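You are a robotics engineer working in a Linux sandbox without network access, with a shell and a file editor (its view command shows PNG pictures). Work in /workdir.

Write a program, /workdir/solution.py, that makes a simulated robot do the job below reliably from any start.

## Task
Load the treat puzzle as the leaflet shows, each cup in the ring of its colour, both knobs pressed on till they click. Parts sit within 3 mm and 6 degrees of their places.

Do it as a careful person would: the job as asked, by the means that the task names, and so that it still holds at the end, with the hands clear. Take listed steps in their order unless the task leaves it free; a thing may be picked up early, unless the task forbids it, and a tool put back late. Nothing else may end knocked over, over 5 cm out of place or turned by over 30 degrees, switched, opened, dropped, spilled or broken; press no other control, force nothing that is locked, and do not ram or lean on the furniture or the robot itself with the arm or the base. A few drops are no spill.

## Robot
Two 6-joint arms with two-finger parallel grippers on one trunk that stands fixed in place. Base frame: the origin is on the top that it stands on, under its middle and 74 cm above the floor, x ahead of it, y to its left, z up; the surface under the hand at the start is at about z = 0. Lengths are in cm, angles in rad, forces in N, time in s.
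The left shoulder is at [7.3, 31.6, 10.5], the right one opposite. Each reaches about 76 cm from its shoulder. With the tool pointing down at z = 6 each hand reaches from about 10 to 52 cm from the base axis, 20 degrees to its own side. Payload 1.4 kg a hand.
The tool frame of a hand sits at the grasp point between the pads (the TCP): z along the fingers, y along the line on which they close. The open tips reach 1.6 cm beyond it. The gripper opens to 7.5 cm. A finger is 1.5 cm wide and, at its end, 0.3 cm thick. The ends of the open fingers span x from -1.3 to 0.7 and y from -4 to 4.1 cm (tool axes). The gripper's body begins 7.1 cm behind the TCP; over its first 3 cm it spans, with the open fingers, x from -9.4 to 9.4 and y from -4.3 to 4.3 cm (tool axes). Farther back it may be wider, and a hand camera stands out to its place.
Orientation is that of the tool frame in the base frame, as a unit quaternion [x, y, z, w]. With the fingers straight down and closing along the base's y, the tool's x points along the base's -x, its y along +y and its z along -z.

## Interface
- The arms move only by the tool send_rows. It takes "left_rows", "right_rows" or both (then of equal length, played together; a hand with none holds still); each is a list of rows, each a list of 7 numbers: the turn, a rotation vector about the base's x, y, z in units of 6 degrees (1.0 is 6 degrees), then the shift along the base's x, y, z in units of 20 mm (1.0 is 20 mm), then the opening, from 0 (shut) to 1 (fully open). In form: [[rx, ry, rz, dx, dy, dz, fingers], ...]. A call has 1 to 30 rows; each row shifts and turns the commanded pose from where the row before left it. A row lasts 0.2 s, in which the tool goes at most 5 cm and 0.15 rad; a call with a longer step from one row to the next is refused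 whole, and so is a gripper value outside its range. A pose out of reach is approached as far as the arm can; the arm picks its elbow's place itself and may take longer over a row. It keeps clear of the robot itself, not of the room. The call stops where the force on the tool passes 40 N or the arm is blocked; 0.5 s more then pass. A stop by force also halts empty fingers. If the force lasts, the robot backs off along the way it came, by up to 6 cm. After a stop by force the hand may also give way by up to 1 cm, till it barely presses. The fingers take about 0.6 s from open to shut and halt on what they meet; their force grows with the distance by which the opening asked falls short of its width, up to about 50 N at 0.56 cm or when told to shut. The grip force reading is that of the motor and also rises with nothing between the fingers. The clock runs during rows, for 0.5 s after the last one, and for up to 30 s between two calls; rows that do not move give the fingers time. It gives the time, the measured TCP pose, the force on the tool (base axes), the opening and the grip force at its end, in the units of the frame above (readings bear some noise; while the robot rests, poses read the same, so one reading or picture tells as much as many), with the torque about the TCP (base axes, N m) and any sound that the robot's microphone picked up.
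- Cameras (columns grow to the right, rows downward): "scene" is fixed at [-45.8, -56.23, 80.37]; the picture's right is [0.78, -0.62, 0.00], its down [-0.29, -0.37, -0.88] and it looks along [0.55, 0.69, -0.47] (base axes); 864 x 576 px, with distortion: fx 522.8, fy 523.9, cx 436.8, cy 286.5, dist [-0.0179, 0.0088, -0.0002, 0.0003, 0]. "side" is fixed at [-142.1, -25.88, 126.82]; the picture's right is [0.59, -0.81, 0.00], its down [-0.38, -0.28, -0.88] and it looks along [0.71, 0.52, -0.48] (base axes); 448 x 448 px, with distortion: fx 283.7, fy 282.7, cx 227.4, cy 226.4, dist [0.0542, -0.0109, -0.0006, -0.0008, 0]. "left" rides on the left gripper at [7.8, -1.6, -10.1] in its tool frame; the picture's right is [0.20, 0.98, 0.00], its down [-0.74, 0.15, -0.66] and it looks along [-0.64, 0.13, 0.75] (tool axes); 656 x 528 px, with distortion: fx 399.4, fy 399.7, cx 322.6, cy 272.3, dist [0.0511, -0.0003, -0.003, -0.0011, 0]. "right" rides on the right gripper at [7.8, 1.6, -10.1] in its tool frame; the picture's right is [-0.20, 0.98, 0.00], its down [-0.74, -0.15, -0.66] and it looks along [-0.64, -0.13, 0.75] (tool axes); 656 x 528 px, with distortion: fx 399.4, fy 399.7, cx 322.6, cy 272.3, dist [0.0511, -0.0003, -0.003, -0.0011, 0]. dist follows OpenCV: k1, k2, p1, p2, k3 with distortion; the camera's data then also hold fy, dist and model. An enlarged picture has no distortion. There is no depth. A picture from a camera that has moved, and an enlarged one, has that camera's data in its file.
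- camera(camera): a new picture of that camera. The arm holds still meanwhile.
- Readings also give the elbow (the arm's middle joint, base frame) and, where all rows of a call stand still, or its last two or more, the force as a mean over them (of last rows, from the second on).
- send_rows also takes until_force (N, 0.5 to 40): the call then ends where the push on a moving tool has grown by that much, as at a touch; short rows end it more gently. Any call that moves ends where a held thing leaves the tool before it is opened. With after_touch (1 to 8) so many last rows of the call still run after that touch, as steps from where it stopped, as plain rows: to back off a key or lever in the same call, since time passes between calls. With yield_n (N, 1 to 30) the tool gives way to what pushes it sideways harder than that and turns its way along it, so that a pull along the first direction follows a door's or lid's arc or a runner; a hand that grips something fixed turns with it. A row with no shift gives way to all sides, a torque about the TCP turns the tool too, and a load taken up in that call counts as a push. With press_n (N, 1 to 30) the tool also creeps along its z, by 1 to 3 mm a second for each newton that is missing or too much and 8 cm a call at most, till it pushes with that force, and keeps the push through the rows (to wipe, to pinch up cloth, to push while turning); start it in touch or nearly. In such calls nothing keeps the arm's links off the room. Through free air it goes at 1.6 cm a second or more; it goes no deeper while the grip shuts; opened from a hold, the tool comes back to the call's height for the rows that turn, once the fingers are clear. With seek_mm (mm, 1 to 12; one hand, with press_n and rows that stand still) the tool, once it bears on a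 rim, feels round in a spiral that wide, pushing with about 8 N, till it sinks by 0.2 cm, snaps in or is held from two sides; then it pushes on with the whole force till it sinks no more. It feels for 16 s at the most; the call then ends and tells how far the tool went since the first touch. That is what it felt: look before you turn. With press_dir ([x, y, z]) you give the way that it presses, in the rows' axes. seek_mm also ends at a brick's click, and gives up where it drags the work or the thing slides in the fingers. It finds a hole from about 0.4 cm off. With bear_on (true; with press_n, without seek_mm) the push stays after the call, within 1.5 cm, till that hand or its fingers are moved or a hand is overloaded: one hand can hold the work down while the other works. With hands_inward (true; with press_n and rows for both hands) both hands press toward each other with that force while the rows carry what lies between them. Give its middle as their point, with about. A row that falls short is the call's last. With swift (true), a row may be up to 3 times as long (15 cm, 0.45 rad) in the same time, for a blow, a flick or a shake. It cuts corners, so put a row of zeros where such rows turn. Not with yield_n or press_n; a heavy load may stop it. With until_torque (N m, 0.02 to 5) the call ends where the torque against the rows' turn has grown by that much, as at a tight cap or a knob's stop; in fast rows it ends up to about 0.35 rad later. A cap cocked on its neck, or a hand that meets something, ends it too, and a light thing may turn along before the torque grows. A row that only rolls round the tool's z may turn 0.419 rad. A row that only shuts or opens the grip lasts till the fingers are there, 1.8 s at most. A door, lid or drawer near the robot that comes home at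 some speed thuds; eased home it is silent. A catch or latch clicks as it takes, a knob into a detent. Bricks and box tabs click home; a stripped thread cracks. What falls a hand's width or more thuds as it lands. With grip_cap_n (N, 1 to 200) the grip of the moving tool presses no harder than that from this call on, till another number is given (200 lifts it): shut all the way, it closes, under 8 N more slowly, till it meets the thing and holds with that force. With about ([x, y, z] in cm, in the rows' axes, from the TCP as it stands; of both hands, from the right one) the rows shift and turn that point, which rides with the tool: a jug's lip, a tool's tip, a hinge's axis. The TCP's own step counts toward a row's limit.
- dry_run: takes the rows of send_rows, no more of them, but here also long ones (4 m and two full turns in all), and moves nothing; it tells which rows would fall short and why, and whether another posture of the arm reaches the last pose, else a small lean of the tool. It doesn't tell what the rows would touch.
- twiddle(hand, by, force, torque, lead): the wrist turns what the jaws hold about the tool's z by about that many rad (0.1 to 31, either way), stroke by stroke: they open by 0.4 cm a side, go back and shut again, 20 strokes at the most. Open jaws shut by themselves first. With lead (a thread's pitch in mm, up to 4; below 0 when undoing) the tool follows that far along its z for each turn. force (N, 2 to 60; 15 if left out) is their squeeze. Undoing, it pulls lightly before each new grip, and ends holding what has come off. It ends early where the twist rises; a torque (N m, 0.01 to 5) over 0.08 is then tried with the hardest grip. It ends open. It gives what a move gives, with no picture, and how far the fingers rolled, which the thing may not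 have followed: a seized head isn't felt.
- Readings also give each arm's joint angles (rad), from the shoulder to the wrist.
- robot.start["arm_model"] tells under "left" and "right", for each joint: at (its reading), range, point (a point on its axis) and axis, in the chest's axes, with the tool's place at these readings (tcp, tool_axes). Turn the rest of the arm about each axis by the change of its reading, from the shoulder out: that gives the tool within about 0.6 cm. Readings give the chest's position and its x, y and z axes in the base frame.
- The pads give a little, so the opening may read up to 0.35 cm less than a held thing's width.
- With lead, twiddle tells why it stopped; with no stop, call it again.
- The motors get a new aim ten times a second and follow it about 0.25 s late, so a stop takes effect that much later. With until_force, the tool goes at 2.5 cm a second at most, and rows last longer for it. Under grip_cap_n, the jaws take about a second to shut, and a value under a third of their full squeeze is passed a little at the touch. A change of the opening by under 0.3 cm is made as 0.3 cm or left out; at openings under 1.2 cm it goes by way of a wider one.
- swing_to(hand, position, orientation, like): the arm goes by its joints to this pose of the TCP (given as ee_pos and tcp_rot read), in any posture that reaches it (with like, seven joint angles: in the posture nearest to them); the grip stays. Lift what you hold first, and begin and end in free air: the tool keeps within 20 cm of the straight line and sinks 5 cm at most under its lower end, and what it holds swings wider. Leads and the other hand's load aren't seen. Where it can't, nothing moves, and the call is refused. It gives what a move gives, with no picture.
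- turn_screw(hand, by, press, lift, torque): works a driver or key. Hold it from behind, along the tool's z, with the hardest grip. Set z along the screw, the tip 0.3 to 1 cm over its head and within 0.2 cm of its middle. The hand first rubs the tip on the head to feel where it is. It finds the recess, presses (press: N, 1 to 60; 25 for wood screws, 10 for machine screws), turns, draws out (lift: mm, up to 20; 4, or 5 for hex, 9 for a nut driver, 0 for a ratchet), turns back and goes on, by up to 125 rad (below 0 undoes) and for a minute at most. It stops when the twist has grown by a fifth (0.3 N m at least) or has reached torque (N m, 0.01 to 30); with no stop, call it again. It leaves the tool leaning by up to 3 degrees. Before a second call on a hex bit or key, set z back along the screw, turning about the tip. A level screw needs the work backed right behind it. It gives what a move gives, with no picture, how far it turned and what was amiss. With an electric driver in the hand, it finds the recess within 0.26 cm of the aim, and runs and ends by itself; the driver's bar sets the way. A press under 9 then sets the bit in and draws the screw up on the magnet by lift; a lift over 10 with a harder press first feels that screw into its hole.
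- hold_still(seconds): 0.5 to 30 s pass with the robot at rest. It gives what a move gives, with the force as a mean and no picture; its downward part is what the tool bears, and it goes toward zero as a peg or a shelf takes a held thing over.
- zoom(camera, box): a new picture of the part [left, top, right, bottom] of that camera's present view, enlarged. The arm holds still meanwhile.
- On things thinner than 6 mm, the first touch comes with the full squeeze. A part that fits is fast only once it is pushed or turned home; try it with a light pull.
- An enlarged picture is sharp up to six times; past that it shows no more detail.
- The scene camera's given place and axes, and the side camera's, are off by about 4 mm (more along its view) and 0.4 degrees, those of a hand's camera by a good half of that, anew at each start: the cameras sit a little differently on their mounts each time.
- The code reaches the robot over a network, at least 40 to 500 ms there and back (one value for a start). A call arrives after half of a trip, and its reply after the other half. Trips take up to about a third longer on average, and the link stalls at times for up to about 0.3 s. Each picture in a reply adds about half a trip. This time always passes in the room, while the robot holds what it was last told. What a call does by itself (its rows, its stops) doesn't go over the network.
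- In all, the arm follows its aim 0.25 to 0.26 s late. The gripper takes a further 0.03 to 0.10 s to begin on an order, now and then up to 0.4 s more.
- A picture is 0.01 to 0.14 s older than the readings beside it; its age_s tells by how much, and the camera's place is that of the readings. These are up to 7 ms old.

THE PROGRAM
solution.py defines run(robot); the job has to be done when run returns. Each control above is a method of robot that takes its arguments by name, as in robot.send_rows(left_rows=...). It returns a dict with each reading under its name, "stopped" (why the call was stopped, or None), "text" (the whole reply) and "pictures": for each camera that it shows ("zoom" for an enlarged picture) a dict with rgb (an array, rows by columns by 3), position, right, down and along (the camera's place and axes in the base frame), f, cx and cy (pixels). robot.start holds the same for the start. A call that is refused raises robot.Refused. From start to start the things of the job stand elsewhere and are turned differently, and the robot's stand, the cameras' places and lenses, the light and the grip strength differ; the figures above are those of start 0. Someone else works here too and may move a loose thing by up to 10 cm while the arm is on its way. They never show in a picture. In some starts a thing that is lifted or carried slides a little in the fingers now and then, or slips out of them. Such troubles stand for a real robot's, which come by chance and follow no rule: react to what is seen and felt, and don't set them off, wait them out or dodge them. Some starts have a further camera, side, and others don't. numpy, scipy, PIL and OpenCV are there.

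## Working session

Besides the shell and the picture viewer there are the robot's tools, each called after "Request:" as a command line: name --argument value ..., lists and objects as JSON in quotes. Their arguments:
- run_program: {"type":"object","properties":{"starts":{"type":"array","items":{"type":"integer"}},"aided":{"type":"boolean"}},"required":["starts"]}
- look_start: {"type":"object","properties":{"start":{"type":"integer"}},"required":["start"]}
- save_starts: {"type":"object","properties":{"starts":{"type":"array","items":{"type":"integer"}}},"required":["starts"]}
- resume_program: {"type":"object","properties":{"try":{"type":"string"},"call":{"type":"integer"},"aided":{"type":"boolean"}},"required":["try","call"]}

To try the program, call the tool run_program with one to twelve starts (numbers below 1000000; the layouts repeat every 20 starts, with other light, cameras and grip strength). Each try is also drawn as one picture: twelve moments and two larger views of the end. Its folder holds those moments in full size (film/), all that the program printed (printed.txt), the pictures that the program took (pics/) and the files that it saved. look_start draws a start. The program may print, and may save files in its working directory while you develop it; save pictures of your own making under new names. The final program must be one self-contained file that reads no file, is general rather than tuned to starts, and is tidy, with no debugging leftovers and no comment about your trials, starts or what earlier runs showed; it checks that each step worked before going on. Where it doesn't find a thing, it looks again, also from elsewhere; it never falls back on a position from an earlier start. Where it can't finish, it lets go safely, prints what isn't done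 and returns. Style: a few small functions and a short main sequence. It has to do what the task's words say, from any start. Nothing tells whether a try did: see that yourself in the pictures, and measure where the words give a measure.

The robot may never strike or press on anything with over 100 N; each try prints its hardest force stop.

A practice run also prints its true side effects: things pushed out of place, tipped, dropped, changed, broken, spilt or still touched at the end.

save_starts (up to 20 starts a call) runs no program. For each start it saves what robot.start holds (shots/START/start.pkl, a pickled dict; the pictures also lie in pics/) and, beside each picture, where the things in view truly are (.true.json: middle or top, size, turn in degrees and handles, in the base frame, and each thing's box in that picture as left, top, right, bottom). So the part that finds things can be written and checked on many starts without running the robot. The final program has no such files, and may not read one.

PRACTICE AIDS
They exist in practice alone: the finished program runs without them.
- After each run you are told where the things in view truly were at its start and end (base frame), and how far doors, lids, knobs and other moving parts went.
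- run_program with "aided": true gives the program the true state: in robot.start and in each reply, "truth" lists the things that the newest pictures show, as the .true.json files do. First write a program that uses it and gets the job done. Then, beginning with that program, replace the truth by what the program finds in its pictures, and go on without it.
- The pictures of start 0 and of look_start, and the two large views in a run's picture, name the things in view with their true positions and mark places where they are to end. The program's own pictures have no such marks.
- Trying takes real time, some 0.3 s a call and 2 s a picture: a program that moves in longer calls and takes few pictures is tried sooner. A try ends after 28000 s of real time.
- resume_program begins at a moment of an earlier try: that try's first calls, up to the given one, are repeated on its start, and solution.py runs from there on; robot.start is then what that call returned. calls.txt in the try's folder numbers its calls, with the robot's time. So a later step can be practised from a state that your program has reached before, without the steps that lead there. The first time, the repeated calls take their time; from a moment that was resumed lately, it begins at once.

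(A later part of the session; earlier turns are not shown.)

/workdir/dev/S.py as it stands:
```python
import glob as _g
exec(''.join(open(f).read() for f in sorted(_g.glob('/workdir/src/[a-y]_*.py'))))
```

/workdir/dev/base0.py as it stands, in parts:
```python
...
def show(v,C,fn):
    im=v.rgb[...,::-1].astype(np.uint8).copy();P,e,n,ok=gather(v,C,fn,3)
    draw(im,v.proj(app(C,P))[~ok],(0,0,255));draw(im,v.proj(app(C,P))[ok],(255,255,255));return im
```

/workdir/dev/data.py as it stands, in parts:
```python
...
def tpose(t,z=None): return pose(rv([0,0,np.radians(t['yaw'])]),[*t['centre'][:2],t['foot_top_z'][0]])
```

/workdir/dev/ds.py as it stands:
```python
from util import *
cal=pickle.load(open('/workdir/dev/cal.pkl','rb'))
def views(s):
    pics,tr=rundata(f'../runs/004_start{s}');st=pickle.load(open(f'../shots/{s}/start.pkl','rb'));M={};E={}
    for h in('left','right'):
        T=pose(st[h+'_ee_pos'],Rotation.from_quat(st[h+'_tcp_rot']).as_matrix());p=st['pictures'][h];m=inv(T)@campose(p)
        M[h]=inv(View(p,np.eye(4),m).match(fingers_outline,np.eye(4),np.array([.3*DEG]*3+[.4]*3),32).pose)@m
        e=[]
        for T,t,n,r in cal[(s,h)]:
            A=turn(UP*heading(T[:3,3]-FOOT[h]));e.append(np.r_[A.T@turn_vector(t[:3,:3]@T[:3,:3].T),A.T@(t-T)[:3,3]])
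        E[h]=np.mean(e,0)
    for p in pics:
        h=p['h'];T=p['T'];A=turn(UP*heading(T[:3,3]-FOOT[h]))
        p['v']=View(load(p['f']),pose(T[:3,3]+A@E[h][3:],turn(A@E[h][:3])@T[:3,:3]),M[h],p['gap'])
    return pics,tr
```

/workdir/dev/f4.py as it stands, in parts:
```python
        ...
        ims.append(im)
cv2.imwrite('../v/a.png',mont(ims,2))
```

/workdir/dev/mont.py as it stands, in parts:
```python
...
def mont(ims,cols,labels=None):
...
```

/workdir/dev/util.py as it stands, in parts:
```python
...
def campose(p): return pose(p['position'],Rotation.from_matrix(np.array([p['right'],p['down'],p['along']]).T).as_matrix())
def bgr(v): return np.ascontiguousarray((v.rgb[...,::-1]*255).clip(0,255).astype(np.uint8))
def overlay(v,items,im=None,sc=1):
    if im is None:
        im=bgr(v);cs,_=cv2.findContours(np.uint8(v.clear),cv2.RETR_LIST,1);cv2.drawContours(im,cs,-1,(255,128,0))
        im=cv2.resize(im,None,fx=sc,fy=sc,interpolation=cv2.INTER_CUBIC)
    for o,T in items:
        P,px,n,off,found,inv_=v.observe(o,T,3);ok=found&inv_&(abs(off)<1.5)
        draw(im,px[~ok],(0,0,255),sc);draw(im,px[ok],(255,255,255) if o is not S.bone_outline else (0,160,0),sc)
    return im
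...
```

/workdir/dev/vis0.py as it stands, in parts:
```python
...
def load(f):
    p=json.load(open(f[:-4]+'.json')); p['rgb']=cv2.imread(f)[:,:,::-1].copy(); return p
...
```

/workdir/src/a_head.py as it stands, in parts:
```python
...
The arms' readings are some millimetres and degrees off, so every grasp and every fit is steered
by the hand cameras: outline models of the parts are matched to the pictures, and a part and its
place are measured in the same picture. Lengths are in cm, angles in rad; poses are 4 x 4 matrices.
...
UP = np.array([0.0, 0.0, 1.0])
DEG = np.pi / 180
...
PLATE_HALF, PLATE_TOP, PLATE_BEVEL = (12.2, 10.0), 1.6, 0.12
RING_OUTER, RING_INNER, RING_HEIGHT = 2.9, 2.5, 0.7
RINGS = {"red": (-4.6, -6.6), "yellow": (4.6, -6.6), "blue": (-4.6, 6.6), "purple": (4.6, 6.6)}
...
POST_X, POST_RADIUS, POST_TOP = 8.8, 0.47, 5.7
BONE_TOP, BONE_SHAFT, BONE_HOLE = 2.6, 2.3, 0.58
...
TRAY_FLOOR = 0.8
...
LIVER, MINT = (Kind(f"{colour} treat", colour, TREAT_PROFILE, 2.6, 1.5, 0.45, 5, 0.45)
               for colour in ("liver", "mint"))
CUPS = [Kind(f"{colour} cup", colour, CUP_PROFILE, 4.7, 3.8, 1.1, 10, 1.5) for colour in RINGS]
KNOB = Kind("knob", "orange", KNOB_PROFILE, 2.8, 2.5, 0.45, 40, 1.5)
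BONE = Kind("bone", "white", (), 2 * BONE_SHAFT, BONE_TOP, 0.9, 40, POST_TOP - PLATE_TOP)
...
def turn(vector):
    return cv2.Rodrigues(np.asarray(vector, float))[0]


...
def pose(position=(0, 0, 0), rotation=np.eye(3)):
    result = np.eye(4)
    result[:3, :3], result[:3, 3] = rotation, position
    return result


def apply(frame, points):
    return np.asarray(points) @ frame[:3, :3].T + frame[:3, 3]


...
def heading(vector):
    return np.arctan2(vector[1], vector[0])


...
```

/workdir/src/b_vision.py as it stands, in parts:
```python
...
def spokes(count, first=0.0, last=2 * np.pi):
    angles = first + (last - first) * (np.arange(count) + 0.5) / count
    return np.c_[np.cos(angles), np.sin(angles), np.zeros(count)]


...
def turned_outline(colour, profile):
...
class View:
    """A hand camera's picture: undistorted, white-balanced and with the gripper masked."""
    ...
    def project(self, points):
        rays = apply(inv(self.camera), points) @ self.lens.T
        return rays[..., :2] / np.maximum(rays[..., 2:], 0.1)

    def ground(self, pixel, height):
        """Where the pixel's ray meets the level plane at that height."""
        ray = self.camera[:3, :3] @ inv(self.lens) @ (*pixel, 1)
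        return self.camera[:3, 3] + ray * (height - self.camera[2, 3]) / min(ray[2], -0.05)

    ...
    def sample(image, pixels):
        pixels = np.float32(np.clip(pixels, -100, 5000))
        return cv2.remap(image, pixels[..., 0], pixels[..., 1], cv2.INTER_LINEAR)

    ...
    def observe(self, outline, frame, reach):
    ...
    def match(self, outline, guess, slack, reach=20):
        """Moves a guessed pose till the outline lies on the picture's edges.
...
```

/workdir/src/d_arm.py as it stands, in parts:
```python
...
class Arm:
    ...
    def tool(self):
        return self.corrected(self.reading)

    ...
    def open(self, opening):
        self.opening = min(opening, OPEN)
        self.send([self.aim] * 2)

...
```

```bash
cd /workdir && python3 dev/mont.py v/sc.png 3 0.55 shots/{0,3,6,9,14,15}/pics/000_scene.png && cat dev/data.py dev/mont.py && python3 -c "
import json
print(json.load(open('shots/8/pics/000_scene.true.json'))['things'][-3:])"
```

```text
from base0 import *
def rundata(d):
    LOG=pickle.load(open(d+'/log.pkl','rb'))
    fs=[f for f in sorted(glob.glob(d+'/pics/*.png')) if '/000_' not in f]
    pics=[];last=None;T={}
    for l in LOG:
        tr=l[3].get('truth',[]);tr=tr['things'] if isinstance(tr,dict) else tr
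        for t in tr: T[(t['name'],round(t['centre'][0]),round(t['centre'][1]))]=t
        if l[0]=='rows': last=l
        if l[0]=='pic': pics.append(dict(f=fs[len(pics)],h=l[1],tag=l[2],T=pose(l[5],l[4]),q=np.array(last[3][l[1]+'_joint angles']),gap=last[3][l[1]+'_finger_gap'],cmd=pose(last[5],last[4])))
    return pics,[t for t in T.values() if 'yaw' in t and ' ' in t['name']]
def tpose(t,z=None): return pose(rv([0,0,np.radians(t['yaw'])]),[*t['centre'][:2],t['foot_top_z'][0]])
import cv2,numpy as np,sys
def mont(ims,cols,labels=None):
    h=max(i.shape[0] for i in ims); w=max(i.shape[1] for i in ims)
    rows=(len(ims)+cols-1)//cols
    M=np.zeros((rows*h,cols*w,3),np.uint8)
    for k,i in enumerate(ims):
        i=np.ascontiguousarray(i)
        if i.ndim==2: i=cv2.cvtColor(i,cv2.COLOR_GRAY2BGR)
        if labels is not None:
            i=i.copy(); cv2.putText(i,str(labels[k]),(4,18),0,0.6,(0,0,0),3);cv2.putText(i,str(labels[k]),(4,18),0,0.6,(0,255,255),1)
        M[k//cols*h:k//cols*h+i.shape[0],k%cols*w:k%cols*w+i.shape[1]]=i
    return M
if __name__=='__main__':
    out,cols,scale=sys.argv[1],int(sys.argv[2]),float(sys.argv[3])
    fs=sys.argv[4:]
    ims=[cv2.resize(cv2.imread(f),None,fx=scale,fy=scale,interpolation=cv2.INTER_AREA) for f in fs]
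    cv2.imwrite(out,mont(ims,cols,['/'.join(f.split('/')[-3::2]) for f in fs]))
[{'name': 'treat parts board', 'centre': [29.4, 33.4, 0.6], 'size': [25.0, 25.0, 1.2], 'yaw': -90.0, 'tilt': 0, 'foot_top_z': [0.0, 1.2], 'box': [447, 320, 553, 374]}, {'name': 'cup parts board', 'centre': [30.7, -23.2, 0.6], 'size': [25.0, 25.0, 1.2], 'yaw': -82.0, 'tilt': 0, 'foot_top_z': [0.0, 1.2], 'box': [598, 384, 760, 474]}, {'name': 'puzzle leaflet', 'centre': [59.9, 15.8, 13.3], 'size': [42.0, 19.3, 26.5], 'yaw': -91.0, 'tilt': 0, 'foot_top_z': [0.0, 26.5], 'box': [530, 230, 686, 372]}]
```

View /workdir/v/sc.png

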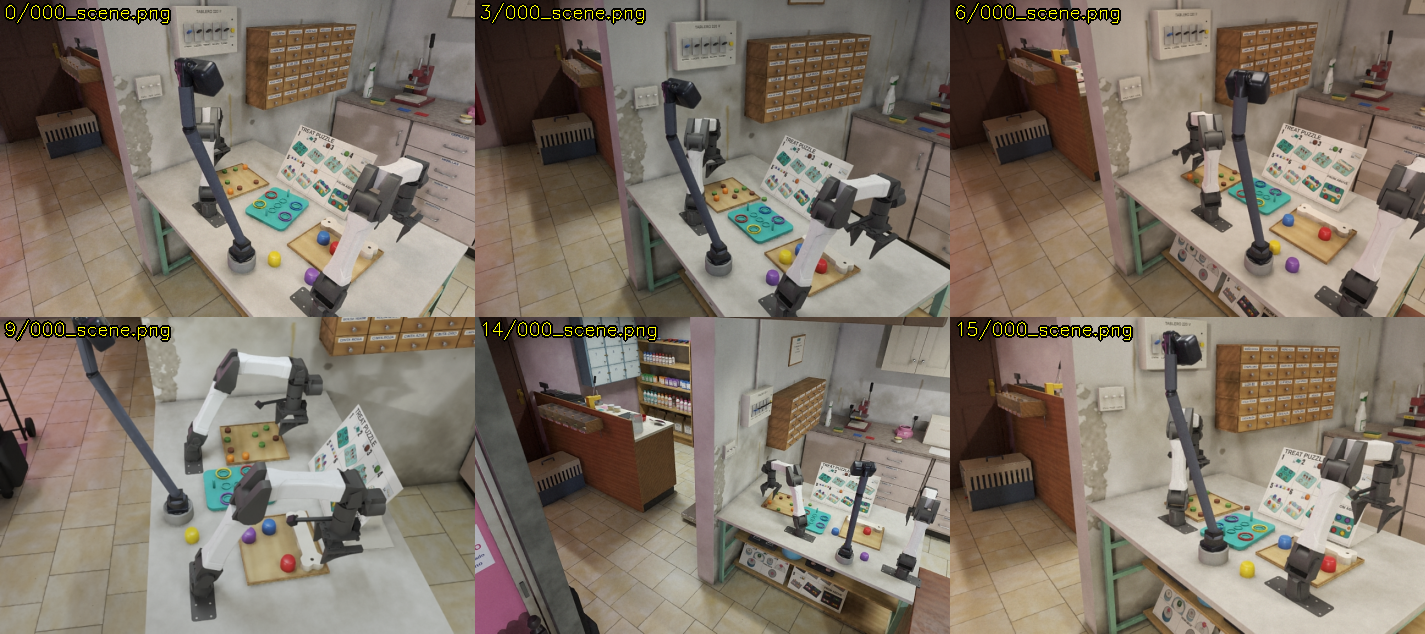

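```bash
cd /workdir/dev && cat > t1.py <<'E'
from util import *
ims=[]
for s in range(20):
    p=pickle.load(open(f'../shots/{s}/start.pkl','rb'))['pictures']['scene']
    v=View(p,np.eye(4),campose(p));sc=2
    Y,X=np.meshgrid(np.arange(110,-70,-1/sc),np.arange(80,-20,-1/sc))
    im=v.sample(bgr(v),v.project(np.dstack([X,Y,0*X])))
    for y in range(-60,101,20):
        cv2.putText(im,str(y),((110-y)*sc-8,10),0,.35,(0,0,255))
        for x in range(0,61,20): cv2.drawMarker(im,((110-y)*sc,(80-x)*sc),(0,0,255),0,4)
    ims.append(im)
cv2.imwrite('../v/a.png',mont(ims,4,range(20)))
E
python3 t1.py
```

```text
(no output)
```

View /workdir/v/a.png

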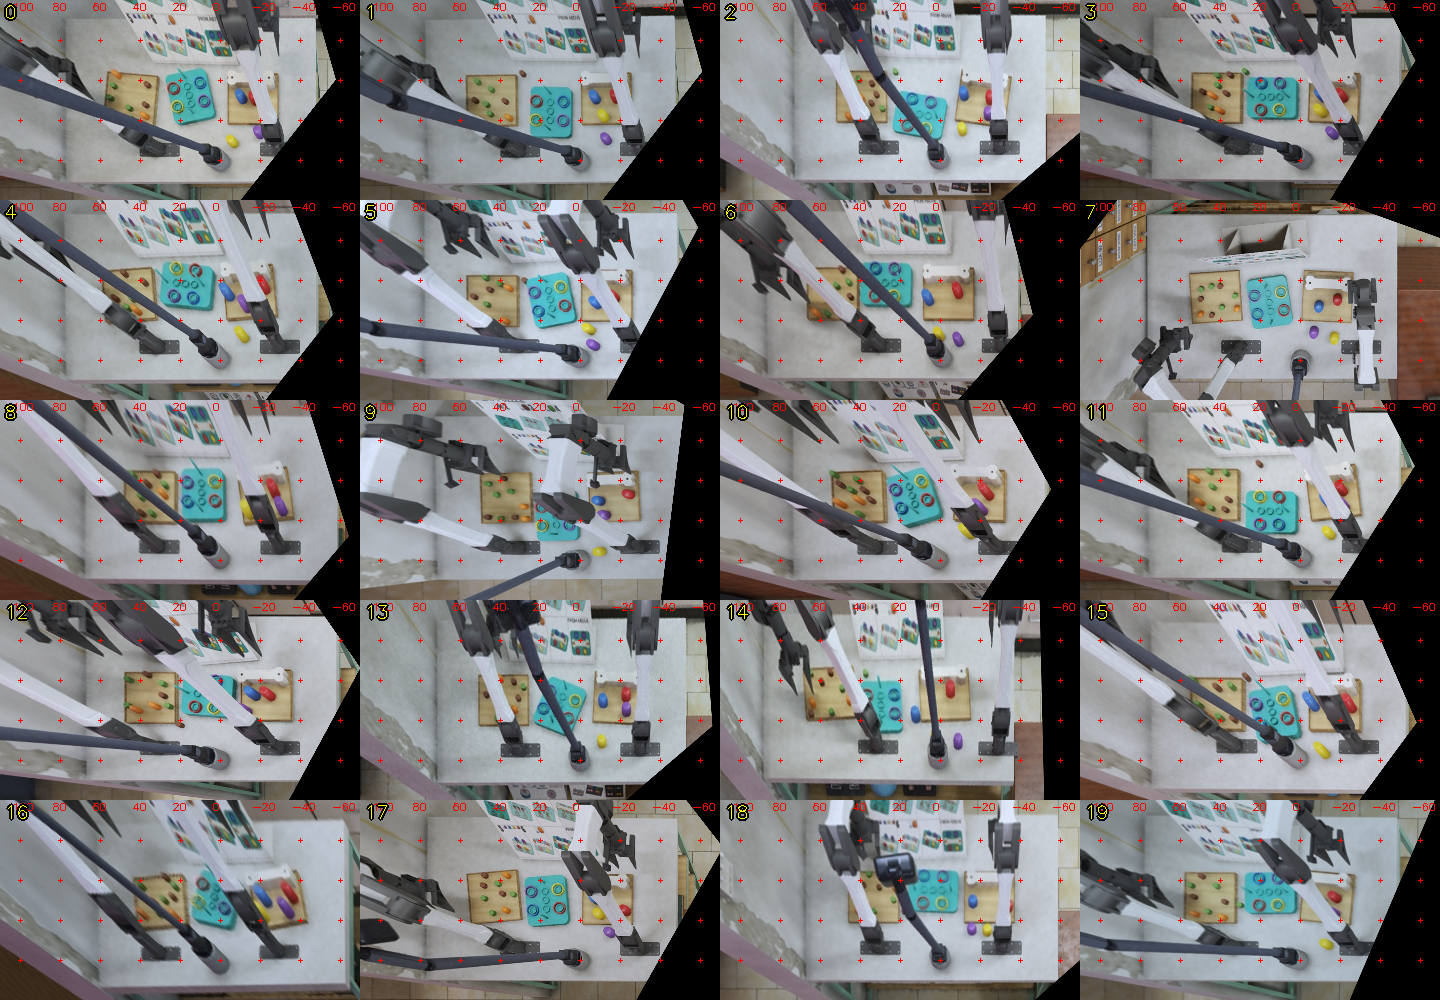

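```bash
cd /workdir && cat > src/c_find.py <<'E'
def slack(lean, spin, shift, rise):
    return np.array([lean * DEG, lean * DEG, spin * DEG, shift, shift, rise])


def outline_of(kind):
    return turned_outline(kind.colour, kind.profile) if kind.profile else bone_outline


def camera_mount(picture, tool):
    """The camera's pose on its hand, set right by where the open fingers show."""
    axes = Rotation.from_matrix(np.c_[picture["right"], picture["down"], picture["along"]]).as_matrix()
    given = inv(tool) @ pose(picture["position"], axes)
    fingers = View(picture, np.eye(4), given).match(fingers_outline, np.eye(4), slack(0.3, 0.3, 0.4, 0.4), 32)
    return inv(fingers.pose) @ given if fingers.share > 0.5 else given


def guess_base(view):
    """The pose at which the plate and its coloured rings best fit a top view of the picture."""
    def grid(count):
        return np.dstack([*np.mgrid[-count:count + 1, -count:count + 1] / 2, np.zeros((2 * count + 1,) * 2)])

    floor, patch = grid(70) + view.tool[:3, 3] * (1, 1, 0), grid(32)
    pixels = view.project(floor + PLATE_TOP * UP)
    clear = view.sample(view.clear, pixels)
    tops = {colour: view.sample(view.mask(colour), pixels) * clear for colour in ("teal", *RINGS)}
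    band = np.float32(abs(norm(patch, axis=2) - RING_OUTER) < 0.9)
    rings = {colour: cv2.filter2D(tops[colour], -1, band) for colour in RINGS}
    peaks = []
    for rotation in [turn(yaw * DEG * UP) for yaw in range(0, 360, 6)]:
        beyond = (abs(patch @ rotation)[..., :2] - PLATE_HALF).max(2)
        score = cv2.filter2D(tops["teal"] - 0.3 * clear, -1, np.float32(beyond < 0))
        for colour, centre in RINGS.items():
            score += 5 * np.roll(rings[colour], np.rint(-2 * rotation[:2, :2] @ centre).astype(int), (0, 1))
        peaks.append((score.max(), pose(floor.reshape(-1, 3)[score.argmax()], rotation)))
    return max(peaks, key=lambda peak: peak[0])[1]


def blobs(view, colour, radius, height):
    """Where patches of a colour lie that are about as thick as a ball of that radius."""
    mask = cv2.morphologyEx(np.uint8(view.mask(colour) * view.clear), cv2.MORPH_CLOSE, np.ones((5, 5)))
    depth = cv2.GaussianBlur(cv2.distanceTransform(mask, cv2.DIST_L2, 5), (0, 0), 1.5)
    rows, columns = np.nonzero((depth > 2) & (depth == cv2.dilate(depth, np.ones((15, 15)))))
    places = []
    for thickness, *pixel in sorted(zip(depth[rows, columns], columns, rows), reverse=True):
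        place = view.ground(pixel, height)
        size = thickness * apply(inv(view.camera), place)[2] / view.lens[0, 0] / radius
        if 0.4 < size < 1.6 and all(norm(place - other) > 2 * radius for other in places):
            places.append(place)
    return places


def find_turned(view, kind):
    """Treats, cups or knobs: upright, else leaning, upside down or on their side."""
    outline, found = outline_of(kind), []
    for middle in blobs(view, kind.colour, (kind.width + kind.height) / 4, TRAY_FLOOR + kind.height / 2):
        def attempt(lean, leeway):
            guess = pose(middle, turn(lean)) @ pose(-kind.height / 2 * UP)
            return view.match(outline, guess, slack(leeway, 0, 1, 1), 32)

        best = attempt((0, 0, 0), 1)
        if best.share < 0.8 and best.hits > 12:
            leans = [(0, 0, 0), (np.pi, 0, 0), *np.pi / 2 * spokes(8)]
            other = max((attempt(lean, 12) for lean in leans), key=lambda match: match.hits)
            if other.share > max(0.8, best.share + 0.15):
                best = other
        if best.share > 0.65 and best.hits > 36:
            found.append(best)
    return found


def find_bone(view):
    """Looks for a hole, then for the way in which the bone runs from it."""
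    found = []
    for hole in blobs(view, "dark", BONE_HOLE, TRAY_FLOOR + BONE_TOP):
        if view.sample(view.mask("white") * (1 - view.mask("dark")),
                       view.project(hole + 1.15 * spokes(16))[None]).mean() > 0.9:
            guesses = [pose(hole, turn(yaw * DEG * UP)) @ pose((POST_X, 0, -BONE_TOP)) for yaw in range(0, 360, 8)]
            guesses.sort(key=lambda guess: -view.observe(bone_outline, guess, 12)[4].sum())
            found += [view.match(bone_outline, guess, slack(2, 5, 1, 1)) for guess in guesses[:2]]
    return sorted((m for m in found if m.share > 0.5 and m.hits > 50), key=lambda m: m.hits)[-1:]


E
cd dev && cat > t2.py <<'E'
from ds import *
import time,sys
for s in(0,2,13,16):
    pics,tr=views(s);tb=[t for t in tr if t['name']=='puzzle base'][0];B=tpose(tb);ims=[]
    for i,p in enumerate(pics):
        v=p['v'];t0=time.time();o='';it=[]
        if (v.mask('teal')*v.clear).sum()>3000:
            g=guess_base(v);m=v.match(base_outline,g,slack(3,3,1,1),45);d=inv(B)@m.pose
            o+=f'BASE {norm(d[:2,3]):.1f},{heading(d[:,0])/DEG:.0f} {m.hits} {m.share:.2f}; ';it.append((base_outline,m.pose))
        t1=time.time();n=0
        for k in [LIVER,MINT,KNOB,*CUPS,BONE]:
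            for m in(find_turned(v,k) if k.profile else find_bone(v)):
                key='cup' if 'cup' in k.name else k.name
                d=min([norm(m.pose[:2,3]-t['centre'][:2]) for t in tr if key in t['name'] and 'board' not in t['name']]+[99]);it.append((outline_of(k),m.pose));n+=1
                if d>1.3 or m.pose[2,2]<.99 or m.share<.75 or k is BONE:o+=f'{k.name} d{d:.1f} {m.pose[:3,3].round(1)} z{m.pose[2,2]:.2f} {m.hits} {m.share:.2f}; '
        print(s,i,p['tag'],f'{t1-t0:.1f} {time.time()-t1:.1f}s n{n}',o);ims.append(cv2.resize(overlay(v,it),None,fx=.5,fy=.5,interpolation=cv2.INTER_AREA))
    cv2.imwrite(f'../v/det{s}.png',mont(ims,6,range(99)))
E
python3 t2.py | head -70
```

```text
0 0 tray 0.0 0.2s n5 liver treat d2.1 [25.4 36.4  0.6] z1.00 70 1.00; liver treat d2.0 [22.1 52.3  1.2] z1.00 70 0.97; mint treat d2.1 [18.8 43.5  0.7] z1.00 69 0.96; mint treat d2.1 [23.8 44.4  0.9] z1.00 72 1.00; mint treat d1.9 [29.2 53.7  0.7] z1.00 70 0.97; 
0 1 gap 0.0 0.1s n5 liver treat d2.0 [25.4 36.4  0.6] z1.00 72 1.00; liver treat d2.0 [22.1 52.2  1.2] z1.00 72 1.00; mint treat d2.0 [18.9 43.5  0.5] z1.00 71 0.99; mint treat d2.0 [23.9 44.3  0.8] z1.00 72 1.00; mint treat d1.9 [29.1 53.6  0.9] z1.00 69 0.96; 
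0 2 gap 0.0 0.1s n5 liver treat d2.0 [25.4 36.4  0.6] z1.00 72 1.00; liver treat d2.0 [22.1 52.3  1.1] z1.00 72 1.00; mint treat d2.0 [18.8 43.5  0.7] z1.00 69 0.96; mint treat d2.1 [23.9 44.3  0.9] z1.00 71 0.99; mint treat d1.9 [29.1 53.7  0.7] z1.00 69 0.96; 
0 3 gap 0.0 0.2s n5 liver treat d2.1 [25.4 36.4  0.6] z1.00 72 1.00; liver treat d2.0 [22.2 52.5  0.8] z1.00 41 1.00; mint treat d2.0 [18.8 43.5  0.6] z1.00 70 0.97; mint treat d2.1 [23.9 44.4  0.9] z1.00 71 0.99; knob d1.9 [40.3 50.   0.8] z1.00 65 1.00; 
0 4 gap 0.0 0.2s n5 liver treat d2.0 [25.4 36.4  0.6] z1.00 72 1.00; mint treat d2.0 [18.8 43.5  0.6] z1.00 66 0.92; mint treat d2.1 [23.9 44.3  0.9] z1.00 72 1.00; mint treat d1.9 [35.1 52.   0.7] z1.00 46 1.00; knob d1.9 [40.3 50.   0.8] z1.00 72 1.00; 
0 5 gap 0.0 0.2s n5 liver treat d2.1 [25.4 36.4  0.6] z1.00 72 1.00; mint treat d2.0 [18.8 43.5  0.7] z1.00 68 0.94; mint treat d2.1 [23.9 44.4  0.9] z1.00 72 1.00; mint treat d2.0 [35.  51.9  0.8] z1.00 72 1.00; knob d1.9 [40.3 50.   0.8] z1.00 72 1.00; 
0 6 gap 0.0 0.2s n5 liver treat d2.1 [25.4 36.4  0.6] z1.00 72 1.00; liver treat d2.0 [22.1 52.3  1.1] z1.00 71 0.99; mint treat d2.0 [18.8 43.5  0.6] z1.00 69 0.96; mint treat d2.1 [23.9 44.4  0.8] z1.00 72 1.00; mint treat d1.9 [29.2 53.7  0.7] z1.00 70 0.97; 
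0 7 mint 0.0 0.1s n5 liver treat d1.6 [22.7 52.3  1. ] z1.00 72 1.00; liver treat d1.9 [35.4 35.3  1. ] z1.00 41 1.00; mint treat d1.6 [19.3 43.4  1. ] z1.00 72 1.00; mint treat d1.6 [24.4 44.3  0.9] z1.00 66 0.92; knob d1.6 [20.3 36.4  0.9] z1.00 47 1.00; 
0 8 mint 0.0 0.1s n4 liver treat d2.0 [22.3 52.5  1.2] z1.00 72 1.00; mint treat d2.0 [18.9 43.6  0.9] z1.00 63 0.97; mint treat d2.1 [24.  44.5  0.8] z1.00 71 0.99; mint treat d1.8 [29.1 53.5  1.3] z1.00 45 0.92; 
0 9 liver 0.0 0.2s n6 liver treat d2.0 [22.2 52.5  1. ] z1.00 72 1.00; mint treat d2.1 [23.9 44.5  0.9] z1.00 70 0.97; mint treat d1.9 [18.9 43.4  0.6] z1.00 37 0.90; mint treat d2.0 [29.1 53.7  0.9] z1.00 66 0.92; mint treat d2.1 [34.9 52.   0.9] z1.00 71 0.99; knob d1.9 [40.4 50.1  0.8] z1.00 40 1.00; 
0 10 liver 0.0 0.2s n5 liver treat d1.4 [36.1 35.4  0.7] z1.00 72 1.00; liver treat d1.5 [26.2 36.4  0.8] z1.00 72 1.00; mint treat d1.5 [24.7 44.4  1. ] z1.00 55 0.96; mint treat d1.4 [19.6 43.4  1.1] z1.00 37 1.00; knob d1.6 [20.5 36.6  0.8] z1.00 72 1.00; 
0 11 knob 0.2 0.1s n5 BASE 1.0,0 56 0.69; 
0 12 knob 0.0 0.1s n3 mint treat d1.8 [29.2 53.7  1. ] z1.00 72 1.00; mint treat d1.8 [35.2 52.   1. ] z1.00 55 1.00; knob d1.9 [40.4 50.2  0.8] z1.00 69 0.96; 
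0 13 base 0.2 0.1s n3 BASE 0.4,-0 321 0.79; 
0 14 base 0.2 0.1s n5 BASE 0.1,-0 356 0.80; 
0 15 base 0.2 0.0s n0 BASE 0.4,-0 367 0.79; 
0 16 base 0.2 0.1s n0 BASE 0.3,0 167 0.73; 
0 17 base 0.2 0.0s n0 BASE 0.4,-0 151 0.74; 
0 18 base 0.2 0.1s n0 BASE 0.2,0 143 0.65; 
0 19 base 0.2 0.1s n2 BASE 0.8,-0 205 0.79; 
0 20 base 0.2 0.0s n0 BASE 0.2,-0 338 0.84; 
0 21 base 0.2 0.0s n0 BASE 0.1,-0 295 0.81; 
0 22 base 0.2 0.1s n1 BASE 0.3,-0 245 0.81; 
0 23 tray 0.0 0.2s n9 liver treat d1.9 [25.6 36.4  0.6] z1.00 72 1.00; liver treat d1.9 [35.5 35.5  0.5] z1.00 72 1.00; liver treat d1.9 [22.3 52.4  1. ] z1.00 53 1.00; mint treat d2.0 [19.  43.5  0.9] z1.00 71 0.99; mint treat d2.0 [24.  44.4  0.9] z1.00 72 1.00; mint treat d1.8 [29.2 53.7  0.9] z1.00 72 1.00; mint treat d1.9 [35.1 51.9  0.9] z1.00 72 1.00; knob d1.9 [20.  36.6  0.6] z1.00 39 1.00; knob d1.9 [40.2 49.9  1. ] z1.00 37 1.00; 
0 24 tray 0.0 0.2s n2 bone d0.1 [ 38.4 -17.2   0.2] z1.00 85 0.57; 
0 25 gap 0.2 0.1s n1 BASE 9.6,-72 38 0.61; 
0 26 gap 0.2 0.0s n0 BASE 12.2,-129 16 0.09; 
0 27 gap 0.2 0.1s n1 BASE 9.6,74 71 0.31; 
0 28 gap 0.2 0.1s n2 BASE 15.5,-146 77 0.48; 
0 29 gap 0.2 0.1s n2 BASE 5.2,35 77 0.32; 
0 30 gap 0.0 0.2s n2 bone d0.1 [ 38.3 -17.2   0.2] z1.00 82 0.55; 
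0 31 tray 0.2 0.2s n2 BASE 4.4,-35 80 0.36; 
0 32 cup 0.0 0.3s n1 
0 33 cup 0.0 0.1s n2 
0 34 cup 0.0 0.3s n2 bone d0.1 [ 38.5 -17.2   0.3] z1.00 82 0.57; 
0 35 cup 0.2 0.2s n2 BASE 37.2,-41 15 0.16; 
0 36 bone 0.2 0.2s n2 BASE 23.8,18 9 0.08; bone d0.2 [ 38.5 -17.3   0.5] z1.00 98 0.80; 
0 37 bone 0.0 0.3s n2 bone d0.2 [ 38.5 -17.3   0.4] z1.00 156 0.89; 
0 38 bone 0.0 0.3s n3 bone d0.0 [ 38.4 -17.1   0.3] z1.00 136 0.83; 
0 39 base 0.2 0.2s n1 BASE 0.1,-0 351 0.81; 
0 40 base 0.2 0.1s n0 BASE 0.2,0 310 0.77; 
0 41 base 0.2 0.3s n2 BASE 0.2,-0 285 0.73; 
0 42 base 0.2 0.2s n0 BASE 0.3,-0 336 0.86; 
0 43 base 0.2 0.0s n0 BASE 0.2,0 299 0.78; 
2 0 tray 0.2 0.1s n8 BASE 4.1,-90 15 0.28; 
2 1 gap 0.2 0.1s n8 BASE 4.0,-90 15 0.27; 
2 2 gap 0.2 0.2s n9 BASE 0.7,180 17 1.00; 
2 3 gap 0.2 0.1s n7 BASE 0.7,180 17 1.00; 
2 4 gap 0.2 0.1s n7 BASE 0.7,180 17 1.00; 
2 5 gap 0.2 0.1s n7 BASE 0.7,-180 17 1.00; 
2 6 gap 0.2 0.2s n8 BASE 0.7,-180 17 1.00; 
2 7 mint 0.0 0.2s n8 
2 8 mint 0.2 0.1s n7 BASE 4.1,180 14 0.82; 
2 9 liver 0.2 0.1s n6 BASE 3.4,179 10 0.83; 
2 10 liver 0.0 0.2s n5 
2 11 knob 0.0 0.1s n3 
2 12 knob 0.0 0.1s n5 
2 13 base 0.2 0.1s n2 BASE 0.3,-0 321 0.87; 
2 14 base 0.2 0.1s n2 BASE 0.3,-0 356 0.86; 
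2 15 base 0.2 0.1s n2 BASE 0.2,-0 224 0.82; 
2 16 base 0.2 0.0s n0 BASE 0.1,0 145 0.70; 
2 17 base 0.2 0.1s n1 BASE 0.4,0 152 0.71; 
2 18 base 0.2 0.2s n1 BASE 0.2,0 157 0.70; 
2 19 base 0.2 0.1s n1 BASE 0.3,0 132 0.74; 
2 20 base 0.2 0.0s n0 BASE 0.2,-0 287 0.80; 
2 21 base 0.2 0.0s n0 BASE 0.1,-0 230 0.71; 
2 22 base 0.2 0.1s n2 BASE 0.4,0 284 0.80; 
2 23 tray 0.0 0.1s n7 
2 24 tray 0.0 0.1s n2 
2 25 gap 0.2 0.1s n2 BASE 5.8,-16 11 0.26; Exception ignored on flushing sys.stdout:
BrokenPipeError: [Errno 32] Broken pipe
```

```bash
cd /workdir/dev && python3 t2.py > /tmp/o.txt; tail -n +71 /tmp/o.txt | grep -E 'treat|cup d|knob d|bone d| bone ' | cut -c1-200; grep -oE 'BASE [^;]*' /tmp/o.txt | awk '$3>80{split($2,a,","); if (a[1]>1.2 || $4<0.68) print}'
```

```text
2 26 gap 0.2 0.2s n3 BASE 3.6,6 59 0.82; bone d1.0 [ 36.5 -23.7  -0.6] z1.00 88 0.62; 
2 27 gap 0.2 0.2s n3 BASE 3.0,0 65 0.89; bone d1.2 [ 36.3 -23.7  -0.5] z1.00 69 0.60; 
2 28 gap 0.2 0.2s n3 BASE 3.0,0 67 0.92; bone d1.5 [ 35.9 -23.6   0.1] z1.00 52 0.59; 
2 36 bone 0.0 0.2s n1 bone d1.0 [ 36.8 -24.   -0.3] z1.00 102 0.80; 
2 37 bone 0.0 0.2s n2 red cup d1.6 [ 27.5 -26.5  -0.4] z1.00 71 0.99; bone d1.5 [ 36.3 -24.2  -0.5] z1.00 157 0.99; 
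2 38 bone 0.0 0.3s n2 bone d0.8 [ 37.1 -23.9  -0.2] z1.00 144 0.92; 
2 41 base 0.2 0.4s n6 BASE 0.3,0 320 0.78; mint treat d1.0 [24.1 28.4  0.6] z0.95 40 0.93; knob d0.5 [28.5 37.7  1. ] z0.97 67 0.93; 
13 17 base 0.2 0.1s n1 BASE 0.5,-0 171 0.76; bone d0.6 [ 38.5 -19.4   1.2] z1.00 63 0.97; 
13 34 cup 0.2 0.2s n3 BASE 2.7,17 49 0.65; bone d0.8 [ 38.3 -20.2   0.4] z1.00 62 0.73; 
13 36 bone 0.0 0.2s n2 bone d0.4 [ 38.6 -19.7   0.2] z1.00 98 0.81; 
13 37 bone 0.0 0.3s n2 bone d0.6 [ 38.4 -19.9   0.5] z1.00 159 0.95; 
13 38 bone 0.0 0.2s n2 bone d0.7 [ 38.4 -20.1   0.2] z1.00 140 0.92; 
13 39 base 0.2 0.1s n3 BASE 0.2,-0 390 0.90; knob d1.4 [39.9 37.7  1. ] z1.00 42 1.00; 
16 24 tray 0.2 0.4s n5 BASE 0.3,0 124 0.83; bone d0.4 [ 38.1 -29.   -0. ] z1.00 114 0.70; 
16 25 gap 0.2 0.4s n5 BASE 0.3,1 130 0.77; bone d0.3 [ 38. -29.  -0.] z1.00 114 0.70; 
16 26 gap 0.2 0.4s n5 BASE 0.3,0 176 0.81; bone d0.4 [ 38. -29.  -0.] z1.00 113 0.70; 
16 27 gap 0.2 0.4s n5 BASE 0.3,1 256 0.82; bone d0.4 [ 38. -29.  -0.] z1.00 113 0.71; 
16 28 gap 0.2 0.3s n5 BASE 0.3,1 306 0.82; bone d0.4 [ 38.1 -29.   -0. ] z1.00 103 0.70; 
16 29 gap 0.2 0.3s n5 BASE 0.4,1 335 0.82; bone d0.4 [ 37.9 -28.9   0.1] z1.00 69 0.62; 
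16 30 gap 0.2 0.4s n5 BASE 0.3,0 131 0.86; bone d0.4 [ 38. -29.  -0.] z1.00 114 0.70; 
16 32 cup 0.2 0.2s n3 BASE 32.0,-164 18 0.06; bone d0.4 [ 38.  -28.9   0.2] z1.00 87 0.66; 
16 34 cup 0.2 0.2s n3 BASE 43.7,-4 10 0.10; bone d0.6 [ 38.2 -28.8   0. ] z1.00 70 0.61; 
16 35 cup 0.0 0.2s n2 bone d0.6 [ 38.3 -28.9  -0. ] z1.00 62 0.76; 
16 36 bone 0.2 0.0s n1 BASE 32.7,121 12 0.16; 
16 37 bone 0.0 0.2s n2 bone d0.2 [ 38.  -29.5  -0.1] z1.00 116 1.00; 
16 38 bone 0.0 0.2s n2 bone d0.5 [ 38.2 -28.9   0.1] z1.00 131 0.86; 
BASE 0.2,0 143 0.65
BASE 0.5,-0 149 0.65
BASE 0.9,-0 168 0.67
BASE 8.7,-67 81 0.76
BASE 7.2,-55 83 0.43
BASE 7.2,-55 84 0.33
BASE 3.4,24 85 0.65
BASE 3.4,24 86 0.66
BASE 0.4,0 182 0.64
```

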